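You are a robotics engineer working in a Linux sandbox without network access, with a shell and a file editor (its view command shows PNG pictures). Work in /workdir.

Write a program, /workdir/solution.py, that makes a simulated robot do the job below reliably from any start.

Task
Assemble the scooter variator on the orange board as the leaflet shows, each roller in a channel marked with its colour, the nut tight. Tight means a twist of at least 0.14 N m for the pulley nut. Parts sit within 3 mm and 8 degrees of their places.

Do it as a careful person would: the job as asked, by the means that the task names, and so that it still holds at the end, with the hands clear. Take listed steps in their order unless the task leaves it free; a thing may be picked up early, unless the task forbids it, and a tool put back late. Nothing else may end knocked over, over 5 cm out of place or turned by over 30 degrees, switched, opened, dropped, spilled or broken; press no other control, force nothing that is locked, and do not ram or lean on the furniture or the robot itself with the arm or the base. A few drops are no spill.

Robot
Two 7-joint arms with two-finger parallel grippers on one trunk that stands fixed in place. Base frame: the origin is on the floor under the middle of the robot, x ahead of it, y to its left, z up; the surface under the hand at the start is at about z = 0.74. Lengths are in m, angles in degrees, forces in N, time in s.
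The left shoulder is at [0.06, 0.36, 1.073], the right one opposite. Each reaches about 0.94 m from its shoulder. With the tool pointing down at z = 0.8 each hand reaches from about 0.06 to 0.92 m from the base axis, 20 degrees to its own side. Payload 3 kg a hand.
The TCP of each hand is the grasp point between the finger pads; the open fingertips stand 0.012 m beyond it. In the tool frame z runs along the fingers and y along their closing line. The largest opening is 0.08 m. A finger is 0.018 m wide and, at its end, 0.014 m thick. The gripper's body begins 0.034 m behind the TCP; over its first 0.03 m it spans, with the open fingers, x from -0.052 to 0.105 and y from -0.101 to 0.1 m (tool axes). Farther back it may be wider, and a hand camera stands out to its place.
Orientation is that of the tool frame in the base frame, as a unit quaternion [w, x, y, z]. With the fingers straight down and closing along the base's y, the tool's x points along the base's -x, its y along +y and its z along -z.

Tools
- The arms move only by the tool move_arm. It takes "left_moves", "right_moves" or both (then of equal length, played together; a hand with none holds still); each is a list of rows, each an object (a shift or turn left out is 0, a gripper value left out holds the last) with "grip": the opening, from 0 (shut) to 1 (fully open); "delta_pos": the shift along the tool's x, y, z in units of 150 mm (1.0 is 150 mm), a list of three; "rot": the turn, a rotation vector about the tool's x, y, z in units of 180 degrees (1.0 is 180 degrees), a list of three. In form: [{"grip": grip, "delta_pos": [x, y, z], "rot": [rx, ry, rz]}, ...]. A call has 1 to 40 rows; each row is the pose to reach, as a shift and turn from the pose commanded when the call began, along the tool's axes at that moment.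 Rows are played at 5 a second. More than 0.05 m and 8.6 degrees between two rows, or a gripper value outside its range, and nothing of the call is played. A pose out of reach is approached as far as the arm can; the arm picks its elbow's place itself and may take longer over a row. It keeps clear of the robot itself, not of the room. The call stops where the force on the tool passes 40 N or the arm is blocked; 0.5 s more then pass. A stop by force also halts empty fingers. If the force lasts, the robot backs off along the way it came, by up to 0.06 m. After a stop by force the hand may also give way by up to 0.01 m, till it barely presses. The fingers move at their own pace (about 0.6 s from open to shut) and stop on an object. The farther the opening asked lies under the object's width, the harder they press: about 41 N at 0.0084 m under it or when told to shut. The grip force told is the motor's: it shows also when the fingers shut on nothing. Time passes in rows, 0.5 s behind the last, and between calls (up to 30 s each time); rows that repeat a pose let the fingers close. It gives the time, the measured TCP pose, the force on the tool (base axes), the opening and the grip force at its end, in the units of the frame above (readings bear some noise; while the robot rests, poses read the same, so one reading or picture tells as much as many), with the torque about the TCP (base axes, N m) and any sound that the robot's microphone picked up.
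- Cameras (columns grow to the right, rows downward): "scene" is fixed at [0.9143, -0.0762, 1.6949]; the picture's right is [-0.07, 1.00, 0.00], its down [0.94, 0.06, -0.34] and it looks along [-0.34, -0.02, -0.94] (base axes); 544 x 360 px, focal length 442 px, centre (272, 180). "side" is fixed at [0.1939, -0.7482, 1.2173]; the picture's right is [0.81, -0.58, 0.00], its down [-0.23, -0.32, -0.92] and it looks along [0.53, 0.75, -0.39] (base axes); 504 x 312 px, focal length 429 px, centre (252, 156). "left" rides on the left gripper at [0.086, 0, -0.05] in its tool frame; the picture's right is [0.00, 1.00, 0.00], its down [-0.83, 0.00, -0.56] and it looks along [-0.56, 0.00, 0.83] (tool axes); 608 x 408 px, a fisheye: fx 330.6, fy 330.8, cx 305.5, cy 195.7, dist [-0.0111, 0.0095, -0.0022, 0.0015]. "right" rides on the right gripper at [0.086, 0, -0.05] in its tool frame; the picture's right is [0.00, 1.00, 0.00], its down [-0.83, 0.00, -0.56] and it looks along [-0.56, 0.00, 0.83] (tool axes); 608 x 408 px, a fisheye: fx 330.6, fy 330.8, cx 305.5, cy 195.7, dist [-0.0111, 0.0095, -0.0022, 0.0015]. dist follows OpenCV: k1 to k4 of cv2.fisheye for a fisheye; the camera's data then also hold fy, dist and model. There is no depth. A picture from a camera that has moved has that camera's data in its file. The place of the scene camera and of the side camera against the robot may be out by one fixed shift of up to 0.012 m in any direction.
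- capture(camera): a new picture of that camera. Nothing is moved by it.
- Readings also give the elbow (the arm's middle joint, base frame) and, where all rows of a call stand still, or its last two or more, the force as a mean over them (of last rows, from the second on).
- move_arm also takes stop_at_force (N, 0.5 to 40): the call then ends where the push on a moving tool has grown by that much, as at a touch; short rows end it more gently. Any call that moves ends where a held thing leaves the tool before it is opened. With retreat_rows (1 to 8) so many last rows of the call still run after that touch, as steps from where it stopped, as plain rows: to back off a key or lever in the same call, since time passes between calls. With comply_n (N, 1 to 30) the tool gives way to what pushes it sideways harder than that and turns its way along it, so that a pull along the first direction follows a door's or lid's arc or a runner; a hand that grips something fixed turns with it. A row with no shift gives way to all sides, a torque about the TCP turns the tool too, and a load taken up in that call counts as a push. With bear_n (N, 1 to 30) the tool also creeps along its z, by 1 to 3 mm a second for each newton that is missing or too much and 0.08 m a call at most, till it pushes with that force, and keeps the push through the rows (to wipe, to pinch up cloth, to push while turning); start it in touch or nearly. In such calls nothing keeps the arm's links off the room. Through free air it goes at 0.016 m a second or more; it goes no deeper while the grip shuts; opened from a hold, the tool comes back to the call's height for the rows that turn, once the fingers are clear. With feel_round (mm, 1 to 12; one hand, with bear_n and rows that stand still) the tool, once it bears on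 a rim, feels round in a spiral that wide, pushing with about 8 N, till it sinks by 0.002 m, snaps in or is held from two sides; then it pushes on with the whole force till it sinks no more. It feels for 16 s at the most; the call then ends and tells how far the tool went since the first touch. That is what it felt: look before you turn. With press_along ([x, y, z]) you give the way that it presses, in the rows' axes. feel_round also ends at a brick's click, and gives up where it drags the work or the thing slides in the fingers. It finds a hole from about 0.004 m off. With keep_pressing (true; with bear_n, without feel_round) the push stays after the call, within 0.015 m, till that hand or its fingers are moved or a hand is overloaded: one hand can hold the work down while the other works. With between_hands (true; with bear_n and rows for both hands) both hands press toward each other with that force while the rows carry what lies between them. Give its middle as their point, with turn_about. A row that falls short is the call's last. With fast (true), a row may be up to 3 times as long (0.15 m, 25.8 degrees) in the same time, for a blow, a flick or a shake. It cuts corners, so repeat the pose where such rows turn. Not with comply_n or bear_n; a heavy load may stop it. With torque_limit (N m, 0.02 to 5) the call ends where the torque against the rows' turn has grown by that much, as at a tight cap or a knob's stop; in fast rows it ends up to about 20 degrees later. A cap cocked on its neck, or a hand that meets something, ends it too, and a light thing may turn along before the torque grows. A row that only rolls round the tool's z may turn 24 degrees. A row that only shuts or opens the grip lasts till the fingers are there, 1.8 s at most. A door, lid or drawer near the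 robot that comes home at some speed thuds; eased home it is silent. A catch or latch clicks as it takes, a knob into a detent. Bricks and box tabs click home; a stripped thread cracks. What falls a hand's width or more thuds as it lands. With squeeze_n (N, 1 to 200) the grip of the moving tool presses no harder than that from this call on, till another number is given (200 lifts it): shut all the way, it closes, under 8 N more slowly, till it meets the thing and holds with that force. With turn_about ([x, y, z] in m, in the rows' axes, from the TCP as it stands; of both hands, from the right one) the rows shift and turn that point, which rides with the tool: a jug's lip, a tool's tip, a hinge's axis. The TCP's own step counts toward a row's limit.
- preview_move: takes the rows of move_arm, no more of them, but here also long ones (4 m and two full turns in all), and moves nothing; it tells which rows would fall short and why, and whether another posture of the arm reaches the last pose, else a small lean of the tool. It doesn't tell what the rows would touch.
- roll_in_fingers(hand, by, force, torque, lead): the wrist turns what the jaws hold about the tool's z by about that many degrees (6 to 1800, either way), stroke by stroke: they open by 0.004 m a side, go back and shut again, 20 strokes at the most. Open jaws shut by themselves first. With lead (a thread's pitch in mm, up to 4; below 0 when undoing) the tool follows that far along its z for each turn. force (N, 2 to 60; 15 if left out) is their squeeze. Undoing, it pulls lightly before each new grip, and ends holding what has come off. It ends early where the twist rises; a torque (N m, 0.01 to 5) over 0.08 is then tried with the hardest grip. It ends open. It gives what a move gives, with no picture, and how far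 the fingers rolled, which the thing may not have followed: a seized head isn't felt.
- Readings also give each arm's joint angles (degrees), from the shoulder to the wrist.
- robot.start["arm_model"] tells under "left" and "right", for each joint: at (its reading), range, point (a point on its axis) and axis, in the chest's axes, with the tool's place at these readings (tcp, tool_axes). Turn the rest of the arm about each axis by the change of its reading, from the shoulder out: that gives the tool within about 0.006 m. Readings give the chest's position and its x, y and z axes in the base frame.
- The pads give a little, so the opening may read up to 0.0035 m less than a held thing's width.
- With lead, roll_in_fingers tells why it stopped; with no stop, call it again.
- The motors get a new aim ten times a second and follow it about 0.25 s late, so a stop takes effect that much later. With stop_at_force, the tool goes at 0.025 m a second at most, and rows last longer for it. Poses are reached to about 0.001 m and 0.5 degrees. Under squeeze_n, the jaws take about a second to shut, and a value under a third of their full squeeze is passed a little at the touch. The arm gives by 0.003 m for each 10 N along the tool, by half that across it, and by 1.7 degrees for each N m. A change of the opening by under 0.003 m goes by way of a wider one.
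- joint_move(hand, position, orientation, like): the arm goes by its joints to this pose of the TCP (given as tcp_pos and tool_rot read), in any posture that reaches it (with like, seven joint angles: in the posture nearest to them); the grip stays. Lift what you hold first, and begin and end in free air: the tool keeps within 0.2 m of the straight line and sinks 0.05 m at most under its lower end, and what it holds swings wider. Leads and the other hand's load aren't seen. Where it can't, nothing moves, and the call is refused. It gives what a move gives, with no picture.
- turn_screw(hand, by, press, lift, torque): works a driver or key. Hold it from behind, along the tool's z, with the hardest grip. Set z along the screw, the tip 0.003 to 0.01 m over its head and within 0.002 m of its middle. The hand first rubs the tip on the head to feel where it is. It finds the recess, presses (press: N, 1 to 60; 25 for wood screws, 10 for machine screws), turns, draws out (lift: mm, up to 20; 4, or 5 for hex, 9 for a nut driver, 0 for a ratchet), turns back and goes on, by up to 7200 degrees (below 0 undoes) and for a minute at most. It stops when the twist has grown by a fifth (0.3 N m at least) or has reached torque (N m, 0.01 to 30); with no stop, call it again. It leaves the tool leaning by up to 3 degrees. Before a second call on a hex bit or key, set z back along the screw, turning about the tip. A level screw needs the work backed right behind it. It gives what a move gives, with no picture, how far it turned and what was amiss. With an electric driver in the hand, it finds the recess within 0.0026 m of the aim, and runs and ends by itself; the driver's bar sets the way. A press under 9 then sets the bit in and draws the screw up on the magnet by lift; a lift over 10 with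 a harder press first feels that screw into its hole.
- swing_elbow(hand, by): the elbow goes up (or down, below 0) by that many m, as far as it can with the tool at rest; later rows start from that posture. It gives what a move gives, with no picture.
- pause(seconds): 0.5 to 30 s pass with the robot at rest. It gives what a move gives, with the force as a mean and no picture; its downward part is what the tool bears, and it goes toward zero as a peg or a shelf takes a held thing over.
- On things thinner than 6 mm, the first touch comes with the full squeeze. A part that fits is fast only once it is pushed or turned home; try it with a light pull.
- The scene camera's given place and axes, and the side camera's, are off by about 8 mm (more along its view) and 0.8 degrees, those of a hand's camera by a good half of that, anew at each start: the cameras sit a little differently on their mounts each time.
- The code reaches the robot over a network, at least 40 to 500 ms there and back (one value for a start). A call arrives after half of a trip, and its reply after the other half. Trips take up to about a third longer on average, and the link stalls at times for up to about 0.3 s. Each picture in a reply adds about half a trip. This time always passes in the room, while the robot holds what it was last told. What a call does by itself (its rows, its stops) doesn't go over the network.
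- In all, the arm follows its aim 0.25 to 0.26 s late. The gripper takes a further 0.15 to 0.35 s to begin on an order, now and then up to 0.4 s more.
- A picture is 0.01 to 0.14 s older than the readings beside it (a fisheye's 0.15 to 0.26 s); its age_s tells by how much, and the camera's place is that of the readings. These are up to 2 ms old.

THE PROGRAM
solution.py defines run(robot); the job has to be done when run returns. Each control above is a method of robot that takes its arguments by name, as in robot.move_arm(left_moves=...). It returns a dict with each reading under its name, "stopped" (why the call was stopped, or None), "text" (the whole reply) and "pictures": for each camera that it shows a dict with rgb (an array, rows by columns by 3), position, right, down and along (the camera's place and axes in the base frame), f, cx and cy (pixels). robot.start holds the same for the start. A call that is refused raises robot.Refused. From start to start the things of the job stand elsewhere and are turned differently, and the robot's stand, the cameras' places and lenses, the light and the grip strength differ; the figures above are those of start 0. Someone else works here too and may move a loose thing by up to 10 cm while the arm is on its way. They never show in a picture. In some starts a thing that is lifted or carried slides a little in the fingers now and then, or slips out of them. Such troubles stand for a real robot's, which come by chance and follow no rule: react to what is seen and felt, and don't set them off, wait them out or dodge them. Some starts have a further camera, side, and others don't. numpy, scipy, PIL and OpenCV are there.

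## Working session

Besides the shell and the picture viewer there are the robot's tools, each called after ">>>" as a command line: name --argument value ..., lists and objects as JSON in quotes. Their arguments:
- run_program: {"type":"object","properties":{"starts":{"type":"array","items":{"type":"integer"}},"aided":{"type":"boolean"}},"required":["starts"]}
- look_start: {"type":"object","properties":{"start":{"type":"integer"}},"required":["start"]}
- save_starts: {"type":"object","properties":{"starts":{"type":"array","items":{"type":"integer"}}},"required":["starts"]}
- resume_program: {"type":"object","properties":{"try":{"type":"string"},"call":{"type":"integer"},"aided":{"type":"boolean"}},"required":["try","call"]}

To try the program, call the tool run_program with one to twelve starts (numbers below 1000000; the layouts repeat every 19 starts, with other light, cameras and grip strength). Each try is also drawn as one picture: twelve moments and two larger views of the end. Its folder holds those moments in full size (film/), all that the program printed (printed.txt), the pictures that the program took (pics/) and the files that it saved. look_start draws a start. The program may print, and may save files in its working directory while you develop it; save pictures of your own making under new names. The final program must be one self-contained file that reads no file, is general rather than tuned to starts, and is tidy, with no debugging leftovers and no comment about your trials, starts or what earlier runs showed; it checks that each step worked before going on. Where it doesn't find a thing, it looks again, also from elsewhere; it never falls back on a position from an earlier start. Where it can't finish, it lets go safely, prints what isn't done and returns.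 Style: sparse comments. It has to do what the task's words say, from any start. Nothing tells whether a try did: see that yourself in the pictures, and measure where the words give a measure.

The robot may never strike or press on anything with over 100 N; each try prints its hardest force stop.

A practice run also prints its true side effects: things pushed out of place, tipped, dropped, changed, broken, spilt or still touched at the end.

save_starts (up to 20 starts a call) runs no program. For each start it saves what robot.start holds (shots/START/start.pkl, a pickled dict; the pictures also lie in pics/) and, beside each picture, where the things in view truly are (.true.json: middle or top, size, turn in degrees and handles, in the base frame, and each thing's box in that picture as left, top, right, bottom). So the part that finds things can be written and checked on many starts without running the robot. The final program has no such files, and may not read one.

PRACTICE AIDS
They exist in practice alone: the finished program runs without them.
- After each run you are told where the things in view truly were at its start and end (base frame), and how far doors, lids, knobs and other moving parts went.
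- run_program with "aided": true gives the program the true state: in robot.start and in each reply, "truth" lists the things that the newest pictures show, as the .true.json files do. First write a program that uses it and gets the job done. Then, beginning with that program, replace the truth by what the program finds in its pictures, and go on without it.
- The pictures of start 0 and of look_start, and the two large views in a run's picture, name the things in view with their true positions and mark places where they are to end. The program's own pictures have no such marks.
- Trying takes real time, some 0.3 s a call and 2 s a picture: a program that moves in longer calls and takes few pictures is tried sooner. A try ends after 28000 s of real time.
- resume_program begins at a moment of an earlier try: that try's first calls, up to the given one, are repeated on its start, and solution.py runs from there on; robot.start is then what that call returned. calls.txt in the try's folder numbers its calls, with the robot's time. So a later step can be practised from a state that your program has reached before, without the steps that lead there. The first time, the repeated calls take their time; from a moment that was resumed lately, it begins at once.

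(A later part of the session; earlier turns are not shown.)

```bash
cd /workdir; wc -l solution.py; md5sum solution.py; cat dev/build.sh; ls dev dev/src; ls
```

```text
2158 solution.py
7a4d2d59c93cbd472b531a18ec0006c9  solution.py
#!/bin/bash
# usage: build.sh [extra dev files]
cd /workdir && cat dev/src/*.py > solution.py
for f in "$@"; do cat "dev/$f" >> solution.py; done
python3 -m py_compile solution.py && rm -rf __pycache__ && wc -l solution.py
dev:
a1.py
base0.py
build.sh
cal007.pkl
cal017.pkl
chk.py
data.py
drops.py
drops2.py
drops3.py
ed.py
end028.txt
exp1.py
fits_close.pkl
fits_far.pkl
hook.py
land_021_start53.pkl
land_022_start62.pkl
land_022_start74.pkl
land_024_start78.pkl
land_024_start79.pkl
land_024_start85.pkl
land_024_start87.pkl
land_024_start89.pkl
land_025_start101.pkl
land_025_start104.pkl
land_025_start96.pkl
land_025_start97.pkl
land_025_start99.pkl
leaf0.pkl
leaf10.pkl
leaf12.pkl
leaf13.pkl
leaf14.pkl
leaf17.pkl
leaf18.pkl
leaf5.pkl
leaf7.pkl
lib.py
m1.py
m2.py
m3.py
m4.py
m5.py
m6.py
meas.py
mk.py
mkground.py
mont.py
nuttest.py
o1.txt
o2.txt
p.out
pts0.pkl
pts10.pkl
pts12.pkl
pts14.pkl
pts17.pkl
pts18.pkl
pts5.pkl
pts7.pkl
r1.pkl
r2.pkl
real0.pkl
real10.pkl
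real12.pkl
real13.pkl
real14.pkl
real17.pkl
real18.pkl
real5.pkl
real7.pkl
run1.py
run2.py
run3.py
run4.py
sim1.py
spots.pkl
src
src_024
src_026
src_028
src_v1
t1.py
t10.py
t11.py
t12.py
t13.py
t2.py
t3.py
t4.py
t5.py
t6.py
t7.py
t8.py
t9.py
tab.py
u1.py
u10.py
u11.py
u12.py
u2.py
u3.py
u4.py
u5.py
u6.py
u7.py
u8.py
u9.py
v1.py
v2.py
v3.py
v4.py
v5.py
v6.py
v7.py
v8.py
v9.py
w1.py
w10.py
w2.py
w3.py
w4.py
w5.py
w6.py
w7.py
w8.py
w9.py
x1.py
x2.py
x3.py
y1.py
y2.py
y3.py
y4.py
z1.py
z1_0.txt
z2.py
z3.py
z4.py
z5.py
z6.py
z6_0.txt

dev/src:
1_geometry.py
2_vision.py
3_room.py
4_arm.py
5_parts.py
6_finding.py
7_plans.py
8_bench.py
9_job.py
dev
pics
runs
shots
solution.py
start0
```

```bash
cd /workdir; cat dev/src/*.py | md5sum; cat dev/src_028/*.py | md5sum; df -h . | tail -1; free -m; du -sh runs
```

```text
7a4d2d59c93cbd472b531a18ec0006c9  -
7a4d2d59c93cbd472b531a18ec0006c9  -
/dev/vda        252G  2.9G   79G   4% /
               total        used        free      shared  buff/cache   available
Mem:            3984         249        3807          13         103        3735
Swap:              0           0           0
1.2G	runs
```

>>> run_program --starts '[210,211,212,213,214,215,216,217,218,219]'

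```text
start 210: the program ran to its end; ended at 1153 s after 530 calls; force stops 0; side effects: none; picture: runs/029_start210/film.png
truly, at the start (base frame, m): variator pulley middle [0.731, -0.062, 0.804], turned 47.0 degrees; yellow roller middle [0.611, 0.189, 0.763], turned -178.0 degrees; blue roller middle [0.681, 0.191, 0.763], turned -178.0 degrees; yellow roller middle [0.613, 0.131, 0.763], turned -178.0 degrees; blue roller middle [0.683, 0.133, 0.763], turned -178.0 degrees; yellow roller middle [0.616, 0.073, 0.763], turned -178.0 degrees; blue roller middle [0.685, 0.075, 0.763], turned -178.0 degrees; slide guide middle [0.51, 0.16, 0.747], turned 63.0 degrees; slide guide middle [0.66, 0.283, 0.747], turned 51.0 degrees; slide guide middle [0.649, 0.069, 0.759], turned 162.0 degrees; drive sleeve middle [0.588, -0.069, 0.774], turned -97.0 degrees; ramp plate middle [0.741, -0.227, 0.767], turned -88.0 degrees; thick washer middle [0.611, -0.247, 0.762], turned -88.0 degrees; pulley nut middle [0.543, -0.386, 0.745], turned -103.0 degrees; spark plug carton middle [0.565, -0.58, 0.751], turned -90.0 degrees; brake pad carton middle [0.635, -0.58, 0.751], turned -90.0 degrees
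truly, at the end (base frame, m): variator pulley middle [0.731, -0.062, 0.804], turned 47.0 degrees; yellow roller middle [0.701, -0.055, 0.814], turned -13.0 degrees; blue roller middle [0.722, -0.032, 0.814], turned -73.0 degrees; yellow roller middle [0.74, -0.091, 0.813], turned -73.0 degrees; blue roller middle [0.71, -0.084, 0.814], turned 46.0 degrees; yellow roller middle [0.751, -0.04, 0.814], turned 47.0 degrees; blue roller middle [0.762, -0.07, 0.813], turned 167.0 degrees; slide guide middle [0.769, -0.097, 0.831], turned -43.0 degrees; slide guide middle [0.742, -0.012, 0.831], turned 77.0 degrees; slide guide middle [0.682, -0.077, 0.831], turned -163.0 degrees; drive sleeve middle [0.731, -0.062, 0.803], turned -30.0 degrees; ramp plate middle [0.731, -0.062, 0.832], turned -73.0 degrees; thick washer middle [0.731, -0.062, 0.84], turned -51.0 degrees; pulley nut middle [0.731, -0.062, 0.847], turned -117.0 degrees; spark plug carton middle [0.565, -0.58, 0.751], turned -90.0 degrees; folded orange t-shirt middle [0.484, 0.691, 0.769], turned -89.0 degrees
the variator is assembled and the nut is tight

start 211: the program ran to its end; ended at 1074 s after 525 calls; force stops 0; side effects: none; picture: runs/029_start211/film.png
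truly, at the start (base frame, m): variator pulley middle [0.648, 0.056, 0.804], turned 137.0 degrees; yellow roller middle [0.56, 0.29, 0.763], turned -180.0 degrees; blue roller middle [0.63, 0.29, 0.763], turned -180.0 degrees; yellow roller middle [0.56, 0.232, 0.763], turned -180.0 degrees; blue roller middle [0.63, 0.232, 0.763], turned -180.0 degrees; yellow roller middle [0.56, 0.174, 0.763], turned -180.0 degrees; blue roller middle [0.63, 0.174, 0.763], turned -180.0 degrees; slide guide middle [0.532, 0.134, 0.759], turned 9.0 degrees; slide guide middle [0.538, 0.353, 0.747], turned 89.0 degrees; slide guide middle [0.673, 0.174, 0.759], turned -56.0 degrees; drive sleeve middle [0.453, 0.178, 0.762], turned 116.0 degrees; ramp plate middle [0.675, -0.13, 0.767], turned -90.0 degrees; thick washer middle [0.545, -0.145, 0.762], turned -90.0 degrees; pulley nut middle [0.592, -0.127, 0.757], turned -88.0 degrees; orange job board middle [0.63, 0.045, 0.753], turned -90.0 degrees; brake pad carton middle [0.585, -0.48, 0.751], turned -90.0 degrees
truly, at the end (base frame, m): variator pulley middle [0.648, 0.056, 0.804], turned 137.0 degrees; yellow roller middle [0.641, 0.025, 0.813], turned 77.0 degrees; blue roller middle [0.654, 0.086, 0.813], turned 78.0 degrees; yellow roller middle [0.624, 0.077, 0.814], turned 138.0 degrees; blue roller middle [0.67, 0.036, 0.814], turned -42.0 degrees; yellow roller middle [0.678, 0.065, 0.814], turned -162.0 degrees; blue roller middle [0.618, 0.047, 0.814], turned 17.0 degrees; slide guide middle [0.663, 0.007, 0.831], turned -72.0 degrees; slide guide middle [0.597, 0.067, 0.831], turned 168.0 degrees; slide guide middle [0.682, 0.094, 0.831], turned 48.0 degrees; drive sleeve middle [0.648, 0.056, 0.803], turned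 74.0 degrees; ramp plate middle [0.647, 0.056, 0.832], turned 18.0 degrees; thick washer middle [0.648, 0.056, 0.84], turned -64.0 degrees; pulley nut middle [0.648, 0.056, 0.847], turned -146.0 degrees; spark plug carton middle [0.515, -0.48, 0.751], turned -90.0 degrees; green flat box left side middle [0.459, -0.589, 0.741], turned to 0.0 degrees (shut 90.0, open 0.0)
truly, parts that move: green flat box left side turns from 90 (shut) to 0 (open) degrees: 0 at the start, 0 to 0 on the way, 0 at the end
the washer slipped out of the fingers; trying again
the variator is assembled and the nut is tight

start 212: the program ran to its end; ended at 1159 s after 576 calls; force stops 0; side effects: none; picture: runs/029_start212/film.png
truly, at the start (base frame, m): variator pulley middle [0.534, -0.104, 0.804], turned -18.0 degrees; yellow roller middle [0.56, 0.14, 0.763], turned -180.0 degrees; blue roller middle [0.63, 0.14, 0.763], turned 180.0 degrees; yellow roller middle [0.56, 0.082, 0.763], turned 180.0 degrees; blue roller middle [0.63, 0.082, 0.763], turned 180.0 degrees; yellow roller middle [0.56, 0.024, 0.763], turned 180.0 degrees; blue roller middle [0.63, 0.024, 0.763], turned 180.0 degrees; slide guide middle [0.472, 0.054, 0.747], turned 18.0 degrees; slide guide middle [0.486, 0.138, 0.747], turned 84.0 degrees; slide guide middle [0.753, -0.189, 0.759], turned -144.0 degrees; drive sleeve middle [0.675, -0.355, 0.774], turned 142.0 degrees; ramp plate middle [0.709, -0.085, 0.758], turned 76.0 degrees; thick washer middle [0.545, -0.295, 0.762], turned -90.0 degrees; pulley nut middle [0.541, -0.455, 0.745], turned 123.0 degrees; orange t-shirt middle [0.758, 0.297, 0.784]; variator leaflet middle [0.91, -0.078, 0.873], turned -90.0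 degrees
truly, at the end (base frame, m): variator pulley middle [0.534, -0.104, 0.804], turned -18.0 degrees; yellow roller middle [0.528, -0.073, 0.814], turned -78.0 degrees; blue roller middle [0.504, -0.093, 0.813], turned -18.0 degrees; yellow roller middle [0.512, -0.125, 0.814], turned -138.0 degrees; blue roller middle [0.557, -0.083, 0.814], turned 43.0 degrees; yellow roller middle [0.564, -0.113, 0.814], turned -18.0 degrees; blue roller middle [0.541, -0.134, 0.814], turned -78.0 degrees; slide guide middle [0.5, -0.066, 0.831], turned 133.0 degrees; slide guide middle [0.585, -0.093, 0.831], turned 12.0 degrees; slide guide middle [0.519, -0.153, 0.831], turned -108.0 degrees; drive sleeve middle [0.535, -0.104, 0.803], turned -176.0 degrees; ramp plate middle [0.534, -0.104, 0.832], turned 103.0 degrees; thick washer middle [0.535, -0.104, 0.84], turned 12.0 degrees; pulley nut middle [0.534, -0.104, 0.847], turned 117.0 degrees; folded orange t-shirt middle [0.434, 0.641, 0.769], turned -89.0 degrees; spark plug carton middle [0.515, -0.63, 0.751], turned -90.0 degrees
the nut isn't where it was; trying again
the variator is assembled and the nut is tight

start 213: the program ran to its end; ended at 1047 s after 543 calls; force stops 0; side effects: none; picture: runs/029_start213/film.png
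truly, at the start (base frame, m): variator pulley middle [0.743, 0.001, 0.804], turned 115.0 degrees; yellow roller middle [0.61, 0.29, 0.763], turned -180.0 degrees; blue roller middle [0.68, 0.29, 0.763], turned -180.0 degrees; yellow roller middle [0.61, 0.232, 0.763], turned -180.0 degrees; blue roller middle [0.68, 0.232, 0.763], turned -180.0 degrees; yellow roller middle [0.61, 0.174, 0.763], turned -180.0 degrees; blue roller middle [0.68, 0.174, 0.763], turned -180.0 degrees; slide guide middle [0.525, 0.087, 0.747], turned -130.0 degrees; slide guide middle [0.624, 0.104, 0.759], turned -149.0 degrees; slide guide middle [0.536, 0.317, 0.747], turned -89.0 degrees; drive sleeve middle [0.505, -0.18, 0.762], turned -157.0 degrees; ramp plate middle [0.732, -0.232, 0.758], turned 128.0 degrees; thick washer middle [0.595, -0.145, 0.762], turned -90.0 degrees; pulley nut middle [0.487, -0.09, 0.745], turned -107.0 degrees; orange t-shirt middle [0.808, 0.448, 0.784]; orange job board middle [0.68, 0.045, 0.753], turned -90.0 degrees
truly, at the end (base frame, m): variator pulley middle [0.743, 0.001, 0.804], turned 115.0 degrees; yellow roller middle [0.73, 0.03, 0.814], turned -66.0 degrees; blue roller middle [0.713, 0.004, 0.813], turned 175.0 degrees; yellow roller middle [0.725, -0.023, 0.813], turned -125.0 degrees; blue roller middle [0.76, 0.027, 0.814], turned 55.0 degrees; yellow roller middle [0.773, -0.002, 0.814], turned -4.0 degrees; blue roller middle [0.756, -0.026, 0.814], turned -68.0 degrees; slide guide middle [0.79, 0.023, 0.831], turned 25.0 degrees; slide guide middle [0.701, 0.031, 0.831], turned 145.0 degrees; slide guide middle [0.738, -0.05, 0.831], turned -95.0 degrees; drive sleeve middle [0.743, 0.001, 0.803], turned 158.0 degrees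; ramp plate middle [0.744, 0.001, 0.832], turned -125.0 degrees; thick washer middle [0.743, 0.002, 0.84], turned -180.0 degrees; pulley nut middle [0.743, 0.001, 0.847], turned -169.0 degrees; spark plug carton middle [0.565, -0.48, 0.751], turned -90.0 degrees; green flat box left front ear middle [0.401, -0.589, 0.741], turned to -0.0 degrees (shut 90.0, open 0.0)
truly, parts that move: green flat box left front ear turns from 90 (shut) to 0 (open) degrees: -0 at the start, -0 to -0 on the way, -0 at the end
the variator is assembled and the nut is tight

start 214: the program ran to its end; ended at 1144 s after 575 calls; force stops 0; side effects: none; picture: runs/029_start214/film.png
truly, at the start (base frame, m): variator pulley middle [0.561, -0.102, 0.799], turned 60.0 degrees; yellow roller middle [0.66, 0.14, 0.763], turned -180.0 degrees; blue roller middle [0.731, 0.14, 0.763], turned -180.0 degrees; yellow roller middle [0.661, 0.082, 0.763], turned -180.0 degrees; blue roller middle [0.731, 0.082, 0.763], turned -180.0 degrees; yellow roller middle [0.661, 0.024, 0.763], turned -180.0 degrees; blue roller middle [0.731, 0.024, 0.763], turned -180.0 degrees; slide guide middle [0.885, 0.166, 0.747], turned -136.0 degrees; slide guide middle [0.751, 0.177, 0.759], turned -99.0 degrees; slide guide middle [0.804, -0.066, 0.759], turned -117.0 degrees; drive sleeve middle [0.819, -0.106, 0.774], turned -43.0 degrees; ramp plate middle [0.776, -0.28, 0.767], turned -90.0 degrees; thick washer middle [0.645, -0.295, 0.762], turned -90.0 degrees; pulley nut middle [0.788, -0.38, 0.757], turned -56.0 degrees; orange job board middle [0.73, -0.105, 0.753], turned -90.0 degrees
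truly, at the end (base frame, m): variator pulley middle [0.56, -0.102, 0.799], turned 60.0 degrees; yellow roller middle [0.528, -0.102, 0.805], turned 0.0 degrees; blue roller middle [0.59, -0.102, 0.811], turned 180.0 degrees; yellow roller middle [0.574, -0.128, 0.81], turned 94.0 degrees; blue roller middle [0.543, -0.075, 0.807], turned 92.0 degrees; yellow roller middle [0.574, -0.076, 0.81], turned 42.0 degrees; blue roller middle [0.544, -0.129, 0.807], turned 42.0 degrees; slide guide middle [0.558, -0.051, 0.826], turned 90.0 degrees; slide guide middle [0.514, -0.128, 0.822], turned -150.0 degrees; slide guide middle [0.602, -0.127, 0.83], turned -30.0 degrees; drive sleeve middle [0.56, -0.102, 0.798], turned 93.0 degrees; ramp plate middle [0.558, -0.102, 0.827], turned -60.0 degrees; thick washer middle [0.557, -0.102, 0.835], turned 11.0 degrees; pulley nut middle [0.556, -0.102, 0.842], turned -104.0 degrees; folded orange t-shirt middle [0.533, 0.641, 0.769], turned -89.0 degrees; folded orange t-shirt middle [0.55, 0.646, 0.749], turned -91.0 degrees
truly, parts that move: green flat box left front ear turns from 90 (shut) to 0 (open) degrees: -0 at the start, -0 to -0 on the way, -0 at the end
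the left arm was stopped: stopped in row 1 (left hand): the force on the tool changed by as much as was asked; the commanded pose now lies on the row's line, as far along as the tool got; trying again
the nut doesn't sit on the shaft's tip; trying again
the variator is assembled and the nut is tight

start 215: the program ran to its end; ended at 1020 s after 501 calls; force stops 0; side effects: none; picture: runs/029_start215/film.png
truly, at the start (base frame, m): variator pulley middle [0.741, -0.086, 0.804], turned -141.0 degrees; yellow roller middle [0.617, 0.199, 0.763], turned 179.0 degrees; blue roller middle [0.687, 0.198, 0.763], turned 179.0 degrees; yellow roller middle [0.617, 0.141, 0.763], turned 179.0 degrees; blue roller middle [0.687, 0.14, 0.763], turned 179.0 degrees; yellow roller middle [0.616, 0.083, 0.763], turned 179.0 degrees; blue roller middle [0.686, 0.082, 0.763], turned 179.0 degrees; slide guide middle [0.59, -0.007, 0.759], turned 90.0 degrees; slide guide middle [0.805, 0.232, 0.759], turned 65.0 degrees; slide guide middle [0.559, 0.034, 0.759], turned -109.0 degrees; drive sleeve middle [0.614, -0.381, 0.762], turned -86.0 degrees; ramp plate middle [0.736, -0.31, 0.758], turned -70.0 degrees; thick washer middle [0.597, -0.236, 0.762], turned -91.0 degrees; pulley nut middle [0.467, -0.265, 0.745], turned 88.0 degrees; orange job board middle [0.684, -0.047, 0.753], turned -91.0 degrees; spark plug carton middle [0.565, -0.58, 0.751], turned -90.0 degrees
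truly, at the end (base frame, m): variator pulley middle [0.741, -0.086, 0.804], turned -141.0 degrees; yellow roller middle [0.77, -0.097, 0.814], turned -20.0 degrees; blue roller middle [0.712, -0.075, 0.814], turned 159.0 degrees; yellow roller middle [0.736, -0.055, 0.814], turned 99.0 degrees; blue roller middle [0.766, -0.066, 0.814], turned -141.0 degrees; yellow roller middle [0.717, -0.105, 0.814], turned -141.0 degrees; blue roller middle [0.746, -0.117, 0.813], turned 99.0 degrees; slide guide middle [0.708, -0.046, 0.831], turned 129.0 degrees; slide guide middle [0.792, -0.078, 0.831], turned 9.0 degrees; slide guide middle [0.722, -0.134, 0.831], turned -111.0 degrees; drive sleeve middle [0.741, -0.086, 0.803], turned -109.0 degrees; ramp plate middle [0.741, -0.086, 0.832], turned -142.0 degrees; thick washer middle [0.741, -0.086, 0.84], turned -52.0 degrees; pulley nut middle [0.741, -0.086, 0.847], turned 174.0 degrees; spark plug carton middle [0.565, -0.58, 0.751], turned -90.0 degrees; folded orange t-shirt middle [0.484, 0.691, 0.769], turned -89.0 degrees
the variator is assembled and the nut is tight

start 216: the program ran to its end; ended at 1309 s after 691 calls; force stops 0; side effects: none; picture: runs/029_start216/film.png
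truly, at the start (base frame, m): variator pulley middle [0.702, 0.034, 0.804], turned -88.0 degrees; yellow roller middle [0.61, 0.29, 0.763], turned -180.0 degrees; blue roller middle [0.68, 0.29, 0.763], turned -180.0 degrees; yellow roller middle [0.61, 0.232, 0.763], turned -180.0 degrees; blue roller middle [0.68, 0.232, 0.763], turned -180.0 degrees; yellow roller middle [0.61, 0.174, 0.763], turned -180.0 degrees; blue roller middle [0.68, 0.174, 0.763], turned -180.0 degrees; slide guide middle [0.792, 0.067, 0.759], turned 2.0 degrees; slide guide middle [0.833, -0.056, 0.747], turned -97.0 degrees; slide guide middle [0.625, 0.139, 0.759], turned -1.0 degrees; drive sleeve middle [0.763, 0.171, 0.774], turned -44.0 degrees; ramp plate middle [0.424, -0.23, 0.746], turned -156.0 degrees; thick washer middle [0.595, -0.145, 0.762], turned -90.0 degrees; pulley nut middle [0.681, -0.237, 0.757], turned -168.0 degrees; orange job board middle [0.68, 0.045, 0.753], turned -90.0 degrees; variator leaflet middle [0.948, 0.047, 0.873], turned -90.0 degrees
truly, at the end (base frame, m): variator pulley middle [0.702, 0.034, 0.804], turned -88.0 degrees; yellow roller middle [0.704, 0.004, 0.813], turned -87.0 degrees; blue roller middle [0.701, 0.066, 0.814], turned 92.0 degrees; yellow roller middle [0.729, 0.051, 0.814], turned -148.0 degrees; blue roller middle [0.729, 0.02, 0.814], turned 152.0 degrees; yellow roller middle [0.675, 0.048, 0.813], turned 154.0 degrees; blue roller middle [0.676, 0.018, 0.814], turned 32.0 degrees; slide guide middle [0.729, -0.009, 0.831], turned -58.0 degrees; slide guide middle [0.65, 0.032, 0.831], turned -178.0 degrees; slide guide middle [0.726, 0.08, 0.831], turned 62.0 degrees; drive sleeve middle [0.702, 0.034, 0.803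], turned -57.0 degrees; ramp plate middle [0.702, 0.034, 0.832], turned 152.0 degrees; thick washer middle [0.702, 0.035, 0.84], turned -13.0 degrees; pulley nut middle [0.702, 0.034, 0.847], turned -72.0 degrees; spark plug carton middle [0.565, -0.48, 0.751], turned -90.0 degrees; green flat box left front ear middle [0.401, -0.589, 0.741], turned to -0.0 degrees (shut 90.0, open 0.0)
truly, parts that move: green flat box left front ear turns from 90 (shut) to 0 (open) degrees: -0 at the start, -0 to -0 on the way, -0 at the end
the yellow roller slipped out of the fingers; trying again
the yellow roller slipped out of the fingers; trying again
the blue roller isn't where it was; trying again
the variator is assembled and the nut is tight

start 217: the program ran to its end; ended at 1340 s after 604 calls; force stops 0; side effects: none; picture: runs/029_start217/film.png
truly, at the start (base frame, m): variator pulley middle [0.738, 0.084, 0.804], turned -79.0 degrees; yellow roller middle [0.61, 0.34, 0.763], turned 180.0 degrees; blue roller middle [0.68, 0.34, 0.763], turned 180.0 degrees; yellow roller middle [0.61, 0.282, 0.763], turned 180.0 degrees; blue roller middle [0.68, 0.282, 0.763], turned 180.0 degrees; yellow roller middle [0.61, 0.224, 0.763], turned 180.0 degrees; blue roller middle [0.68, 0.224, 0.763], turned 180.0 degrees; slide guide middle [0.784, 0.291, 0.759], turned -94.0 degrees; slide guide middle [0.831, 0.391, 0.747], turned -19.0 degrees; slide guide middle [0.548, 0.032, 0.759], turned -134.0 degrees; drive sleeve middle [0.517, -0.129, 0.762], turned 58.0 degrees; ramp plate middle [0.725, -0.08, 0.767], turned -90.0 degrees; thick washer middle [0.595, -0.095, 0.762], turned -90.0 degrees; pulley nut middle [0.573, 0.077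, 0.757], turned 150.0 degrees; orange t-shirt middle [0.808, 0.497, 0.784]; brake pad carton middle [0.635, -0.43, 0.751], turned -90.0 degrees
truly, at the end (base frame, m): variator pulley middle [0.738, 0.084, 0.804], turned -79.0 degrees; yellow roller middle [0.744, 0.053, 0.814], turned 102.0 degrees; blue roller middle [0.732, 0.115, 0.814], turned -79.0 degrees; yellow roller middle [0.761, 0.104, 0.813], turned 40.0 degrees; blue roller middle [0.767, 0.073, 0.814], turned -20.0 degrees; yellow roller middle [0.709, 0.094, 0.814], turned 161.0 degrees; blue roller middle [0.714, 0.063, 0.814], turned 41.0 degrees; slide guide middle [0.755, 0.132, 0.831], turned 71.0 degrees; slide guide middle [0.772, 0.045, 0.831], turned -49.0 degrees; slide guide middle [0.687, 0.074, 0.831], turned -169.0 degrees; drive sleeve middle [0.738, 0.084, 0.803], turned 63.0 degrees; ramp plate middle [0.739, 0.084, 0.832], turned -79.0 degrees; thick washer middle [0.738, 0.084, 0.84], turned -144.0 degrees; pulley nut middle [0.738, 0.084, 0.847], turned -3.0 degrees; green flat box left front ear middle [0.401, -0.539, 0.741], turned to -0.0 degrees (shut 90.0, open 0.0); green flat box left side middle [0.508, -0.539, 0.741], turned to 0.0 degrees (shut 90.0, open 0.0)
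truly, parts that move: green flat box left front ear turns from 90 (shut) to 0 (open) degrees: -0 at the start, -0 to -0 on the way, -0 at the end; green flat box left side turns from 90 (shut) to 0 (open) degrees: 0 at the start, 0 to 0 on the way, 0 at the end
the drive sleeve isn't where it was; trying again
the nut slipped out of the fingers; trying again
the variator is assembled and the nut is tight

start 218: the program ran to its end; ended at 1115 s after 479 calls; force stops 0; side effects: none; picture: runs/029_start218/film.png
truly, at the start (base frame, m): variator pulley middle [0.553, 0.027, 0.802], turned -177.0 degrees; yellow roller middle [0.61, 0.24, 0.763], turned -180.0 degrees; blue roller middle [0.68, 0.24, 0.763], turned -180.0 degrees; yellow roller middle [0.61, 0.182, 0.763], turned -180.0 degrees; blue roller middle [0.68, 0.182, 0.763], turned -180.0 degrees; yellow roller middle [0.61, 0.124, 0.763], turned -180.0 degrees; blue roller middle [0.68, 0.124, 0.763], turned -180.0 degrees; slide guide middle [0.729, 0.191, 0.759], turned -8.0 degrees; slide guide middle [0.789, 0.238, 0.759], turned 36.0 degrees; slide guide middle [0.555, 0.269, 0.759], turned 36.0 degrees; drive sleeve middle [0.513, -0.28, 0.752], turned 88.0 degrees; ramp plate middle [0.739, -0.087, 0.758], turned -148.0 degrees; thick washer middle [0.595, -0.195, 0.762], turned -90.0 degrees; pulley nut middle [0.665, -0.35, 0.745], turned -41.0 degrees; orange job board middle [0.68, -0.005, 0.753], turned -90.0 degrees; orange t-shirt middle [0.808, 0.398, 0.784]
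truly, at the end (base frame, m): variator pulley middle [0.553, 0.027, 0.802], turned -178.0 degrees; yellow roller middle [0.569, 0.0, 0.812], turned 113.0 degrees; blue roller middle [0.535, 0.053, 0.811], turned 113.0 degrees; yellow roller middle [0.566, 0.054, 0.812], turned -107.0 degrees; blue roller middle [0.538, -0.001, 0.811], turned -108.0 degrees; yellow roller middle [0.521, 0.025, 0.81], turned -177.0 degrees; blue roller middle [0.583, 0.029, 0.813], turned 1.0 degrees; slide guide middle [0.597, 0.003, 0.831], turned -27.0 degrees; slide guide middle [0.509, -0.001, 0.828], turned -148.0 degrees; slide guide middle [0.55, 0.078, 0.83], turned 93.0 degrees; drive sleeve middle [0.553, 0.027, 0.802], turned 129.0 degrees; ramp plate middle [0.552, 0.027, 0.83], turned -57.0 degrees; thick washer middle [0.551, 0.027, 0.838], turned -37.0 degrees; pulley nut middle [0.551, 0.027, 0.845], turned -43.0 degrees; spark plug carton middle [0.565, -0.53, 0.751], turned -90.0 degrees; green flat box left front ear middle [0.401, -0.639, 0.741], turned to -0.0 degrees (shut 90.0, open 0.0)
truly, parts that move: green flat box left front ear turns from 90 (shut) to 0 (open) degrees: -0 at the start, -0 to -0 on the way, -0 at the end
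the variator is assembled and the nut is tight

start 219: the program ran to its end; ended at 1331 s after 611 calls; force stops 0; side effects: none; picture: runs/029_start219/film.png
truly, at the start (base frame, m): variator pulley middle [0.63, 0.095, 0.804], turned -90.0 degrees; yellow roller middle [0.56, 0.34, 0.763], turned 180.0 degrees; blue roller middle [0.63, 0.34, 0.763], turned 180.0 degrees; yellow roller middle [0.56, 0.282, 0.763], turned 180.0 degrees; blue roller middle [0.63, 0.282, 0.763], turned 180.0 degrees; yellow roller middle [0.56, 0.224, 0.763], turned 180.0 degrees; blue roller middle [0.63, 0.224, 0.763], turned 180.0 degrees; slide guide middle [0.606, 0.438, 0.747], turned 76.0 degrees; slide guide middle [0.76, 0.258, 0.759], turned -5.0 degrees; slide guide middle [0.753, 0.102, 0.759], turned -23.0 degrees; drive sleeve middle [0.787, 0.163, 0.756], turned -89.0 degrees; ramp plate middle [0.675, -0.08, 0.767], turned -90.0 degrees; thick washer middle [0.545, -0.095, 0.762], turned -90.0 degrees; pulley nut middle [0.442, 0.126, 0.745], turned 131.0 degrees; orange t-shirt middle [0.758, 0.497, 0.784]; orange job board middle [0.63, 0.095, 0.753], turned -90.0 degrees
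truly, at the end (base frame, m): variator pulley middle [0.63, 0.095, 0.804], turned -90.0 degrees; yellow roller middle [0.603, 0.11, 0.814], turned 150.0 degrees; blue roller middle [0.602, 0.079, 0.813], turned 30.0 degrees; yellow roller middle [0.63, 0.063, 0.813], turned 90.0 degrees; blue roller middle [0.657, 0.079, 0.814], turned -33.0 degrees; yellow roller middle [0.658, 0.11, 0.814], turned 30.0 degrees; blue roller middle [0.63, 0.126, 0.814], turned 91.0 degrees; slide guide middle [0.579, 0.095, 0.831], turned 180.0 degrees; slide guide middle [0.656, 0.05, 0.831], turned -60.0 degrees; slide guide middle [0.656, 0.139, 0.831], turned 60.0 degrees; drive sleeve middle [0.63, 0.095, 0.803], turned -74.0 degrees; ramp plate middle [0.631, 0.095, 0.832], turned -90.0 degrees; thick washer middle [0.63, 0.095, 0.84], turned -145.0 degrees; pulley nut middle [0.63, 0.095, 0.847], turned 105.0 degrees; spark plug carton middle [0.515, -0.43, 0.751], turned -90.0 degrees; green flat box left side middle [0.458, -0.539, 0.741], turned to 0.0 degrees (shut 90.0, open 0.0)
truly, parts that move: green flat box left side turns from 90 (shut) to 0 (open) degrees: 0 at the start, 0 to 0 on the way, 0 at the end
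the yellow roller slipped out of the fingers; trying again
the variator is assembled and the nut is tight
```

```bash
cd /workdir; cat dev/chk.py; head -c 600 dev/end028.txt; echo; ls runs/029_start214 runs/029_start214/film; ls runs/029_start214/pics | wc -l; grep -n -i "stop" runs/029_start214/calls.txt | head -20; head -5 runs/029_start214/calls.txt
```

```text
import numpy as np,sys
# per start: pulley x y z yaw | 6 rollers (Y B Y B Y B) | 3 guides | sleeve | plate | washer | nut   (mm, deg)
def check(name,txt):
    v=np.array([[float(x) for x in p.split()] for p in txt.split(';')]); P=v[0]; out=[]
    def seat(a,r,z): return P[:3]+[r*np.cos(np.radians(a)),r*np.sin(np.radians(a)),z-52]
    d=[];a=[]
    for i,p in enumerate(v[1:7]):
        A=min((P[3]+60*(i%2)+120*k for k in range(3)),key=lambda A:np.linalg.norm(seat(A,31.3,61.5)-p[:3])); d.append(np.linalg.norm(seat(A,31.3,61.5)-p[:3])); a.append(abs((p[3]-A+90)%180-90))
    for p in v[7:10]:
        A=min((P[3]+30+120*k for k in range(3)),key=lambda A:np.linalg.norm(seat(A,51.4,79)-p[:3])); d.append(np.linalg.norm(seat(A,51.4,79)-p[:3])); a.append(abs((p[3]-A+180)%360-180))
    for p,z in zip(v[10:],(51,80,88,95)): d.append(np.linalg.norm(seat(0,0,z)-p[:3]))
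    a.append(abs((v[11,3]-P[3]+60)%120-60))
    print(name,'worst offset %.1f mm, worst turn %.0f deg'%(max(d),max(a)))
for l in open(sys.argv[1]):
    if l.strip(): check(*l.split(':'))
200:630 95 804 -90;631 65 813 -90;630 125 814 90;604 110 813 151;658 79 813 150;657 111 814 29;603 79 814 30;579 95 831 180;655 50 831 -60;656 139 831 60;630 95 803 -63;630 95 832 -91;630 95 840 25;630 95 847 46
201:731 94 804 -89;705 109 814 152;731 125 814 90;731 63 813 91;759 79 814 151;759 111 814 -149;705 79 813 -149;680 94 831 -179;756 140 831 61;758 50 831 -59;731 94 803 -38;731 95 832 31;731 94 840 0;731 94 847 0
202:689 -90 804 -167;659 -97 814 -165;719 -82 814 13;698 -60 814 73;667 -67 814 -47;710 -112 814 -47;680 -120 814 -106;678 -39 831 103;651 -125 831 -137;738 -105 831 -17;689 -
runs/029_start214:
calls.txt
film
film.png
pics
printed.txt
solution.py

runs/029_start214/film:
00_0s.png
01_36s.png
02_80s.png
03_105s.png
04_186s.png
05_266s.png
06_373s.png
07_524s.png
08_726s.png
09_853s.png
10_1006s.png
11_1144s.png
216
1 2.4 s move_arm
2 5.3 s move_arm
3 6.3 s pause
4 6.3 s capture
5 9.2 s move_arm
```

View /workdir/runs/029_start214/film.png

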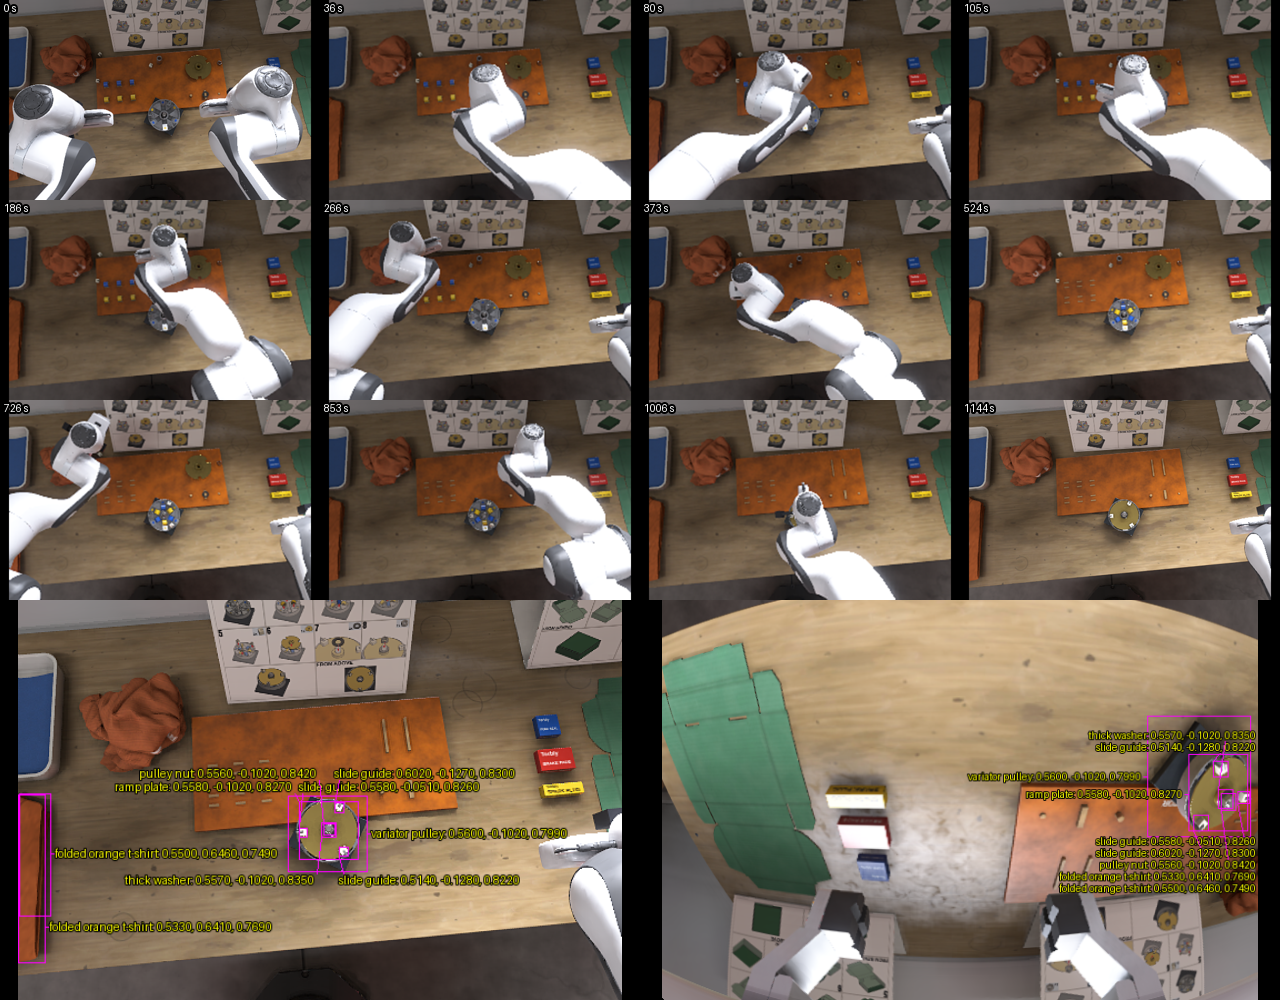

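```bash
cd /workdir; cat > dev/end029.txt <<'EOF'
210:731 -62 804 47;701 -55 814 -13;722 -32 814 -73;740 -91 813 -73;710 -84 814 46;751 -40 814 47;762 -70 813 167;769 -97 831 -43;742 -12 831 77;682 -77 831 -163;731 -62 803 -30;731 -62 832 -73;731 -62 840 -51;731 -62 847 -117
211:648 56 804 137;641 25 813 77;654 86 813 78;624 77 814 138;670 36 814 -42;678 65 814 -162;618 47 814 17;663 7 831 -72;597 67 831 168;682 94 831 48;648 56 803 74;647 56 832 18;648 56 840 -64;648 56 847 -146
212:534 -104 804 -18;528 -73 814 -78;504 -93 813 -18;512 -125 814 -138;557 -83 814 43;564 -113 814 -18;541 -134 814 -78;500 -66 831 133;585 -93 831 12;519 -153 831 -108;535 -104 803 -176;534 -104 832 103;535 -104 840 12;534 -104 847 117
213:743 1 804 115;730 30 814 -66;713 4 813 175;725 -23 813 -125;760 27 814 55;773 -2 814 -4;756 -26 814 -68;790 23 831 25;701 31 831 145;738 -50 831 -95;743 1 803 158;744 1 832 -125;743 2 840 -180;743 1 847 -169
215:741 -86 804 -141;770 -97 814 -20;712 -75 814 159;736 -55 814 99;766 -66 814 -141;717 -105 814 -141;746 -117 813 99;708 -46 831 129;792 -78 831 9;722 -134 831 -111;741 -86 803 -109;741 -86 832 -142;741 -86 840 -52;741 -86 847 174
216:702 34 804 -88;704 4 813 -87;701 66 814 92;729 51 814 -148;729 20 814 152;675 48 813 154;676 18 814 32;729 -9 831 -58;650 32 831 -178;726 80 831 62;702 34 803 -57;702 34 832 152;702 35 840 -13;702 34 847 -72
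217:738 84 804 -79;744 53 814 102;732 115 814 -79;761 104 813 40;767 73 814 -20;709 94 814 161;714 63 814 41;755 132 831 71;772 45 831 -49;687 74 831 -169;738 84 803 63;739 84 832 -79;738 84 840 -144;738 84 847 -3
219:630 95 804 -90;603 110 814 150;602 79 813 30;630 63 813 90;657 79 814 -33;658 110 814 30;630 126 814 91;579 95 831 180;656 50 831 -60;656 139 831 60;630 95 803 -74;631 95 832 -90;630 95 840 -145;630 95 847 105
EOF
python3 dev/chk.py dev/end029.txt
cat > dev/chk2.py <<'EOF'
import numpy as np
from scipy.spatial.transform import Rotation as R
from scipy.optimize import least_squares
D={'214':"560 -102 799 60;528 -102 805 0;590 -102 811 180;574 -128 810 94;543 -75 807 92;574 -76 810 42;544 -129 807 42;558 -51 826 90;514 -128 822 -150;602 -127 830 -30;560 -102 798 93;558 -102 827 -60;557 -102 835 11;556 -102 842 -104",
'218':"553 27 802 -178;569 0 812 113;535 53 811 113;566 54 812 -107;538 -1 811 -108;521 25 810 -177;583 29 813 1;597 3 831 -27;509 -1 828 -148;550 78 830 93;553 27 802 129;552 27 830 -57;551 27 838 -37;551 27 845 -43"}
for n,txt in D.items():
    v=np.array([[float(x) for x in p.split()] for p in txt.split(';')]); P=v[0]
    def res(t):
        M=R.from_rotvec([t[0],t[1],0]).as_matrix()
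        seat=lambda a,r,z:P[:3]+M@[r*np.cos(np.radians(a)),r*np.sin(np.radians(a)),z-52]
        o=[]
        for i,p in enumerate(v[1:7]): o.append(min((seat(P[3]+60*(i%2)+120*k,31.3,61.5)-p[:3] for k in range(3)),key=np.linalg.norm))
        for p in v[7:10]: o.append(min((seat(P[3]+30+120*k,51.4,79)-p[:3] for k in range(3)),key=np.linalg.norm))
        for p,z in zip(v[10:],(51,80,88,95)): o.append(seat(0,0,z)-p[:3])
        return np.ravel(o)
    s=least_squares(res,[0,0]); print(n,'tilt',np.degrees(s.x).round(1),'worst offset %.1f mm'%np.linalg.norm(s.fun.reshape(-1,3),axis=1).max())
EOF
python3 dev/chk2.py
awk '$2>490 && $2<600' runs/029_start214/calls.txt | grep capture | head -20; ls runs/029_start214/pics | grep png | tr '\n' ' '
```

```text
210 worst offset 1.7 mm, worst turn 1 deg
211 worst offset 1.7 mm, worst turn 1 deg
212 worst offset 1.4 mm, worst turn 1 deg
213 worst offset 1.7 mm, worst turn 3 deg
215 worst offset 0.9 mm, worst turn 1 deg
216 worst offset 1.6 mm, worst turn 2 deg
217 worst offset 1.1 mm, worst turn 1 deg
219 worst offset 1.2 mm, worst turn 3 deg
214 tilt [-0.  -5.1] worst offset 1.3 mm
218 tilt [ 0.3 -2.5] worst offset 1.4 mm
287 493.5 s capture
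299 510.0 s capture
307 517.8 s capture
311 532.8 s capture
314 539.6 s capture
322 553.6 s capture
330 565.7 s capture
333 573.3 s capture
336 577.8 s capture
346 594.0 s capture
000_left.png 000_right.png 000_scene.png 000_side.png 005_left.png 009_left.png 012_left.png 016_left.png 019_left.png 023_left.png 026_left.png 032_right.png 035_right.png 039_right.png 042_right.png 046_right.png 049_right.png 053_right.png 060_left.png 064_left.png 068_left.png 072_left.png 075_left.png 082_right.png 085_right.png 089_right.png 092_right.png 096_right.png 100_right.png 103_right.png 107_right.png 110_right.png 114_right.png 117_right.png 120_right.png 124_right.png 127_right.png 131_right.png 134_right.png 139_left.png 144_right.png 147_right.png 151_right.png 157_left.png 160_left.png 164_left.png 167_left.png 170_left.png 180_left.png 184_left.png 193_left.png 199_right.png 202_right.png 206_right.png 214_right.png 230_right.png 233_right.png 236_right.png 261_right.png 269_right.png 272_right.png 275_right.png 285_right.png 293_right.png 298_left.png 301_left.png 311_left.png 318_left.png 322_left.png 326_left.png 338_left.png 346_left.png 351_right.png 354_right.png 363_right.png 371_right.png 374_right.png 377_right.png 388_right.png 402_right.png 407_left.png 410_left.png 418_left.png 431_left.png 436_left.png 439_left.png 456_left.png 459_left.png 464_left.png 468_left.png 471_left.png 504_right.png 507_right.png 514_right.png 523_right.png 526_right.png 529_right.png 541_right.png 549_right.png 552_right.png 555_right.png 564_right.png 572_right.png 575_right.png 578_right.png 588_right.png 605_right.png 627_right.png 
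```

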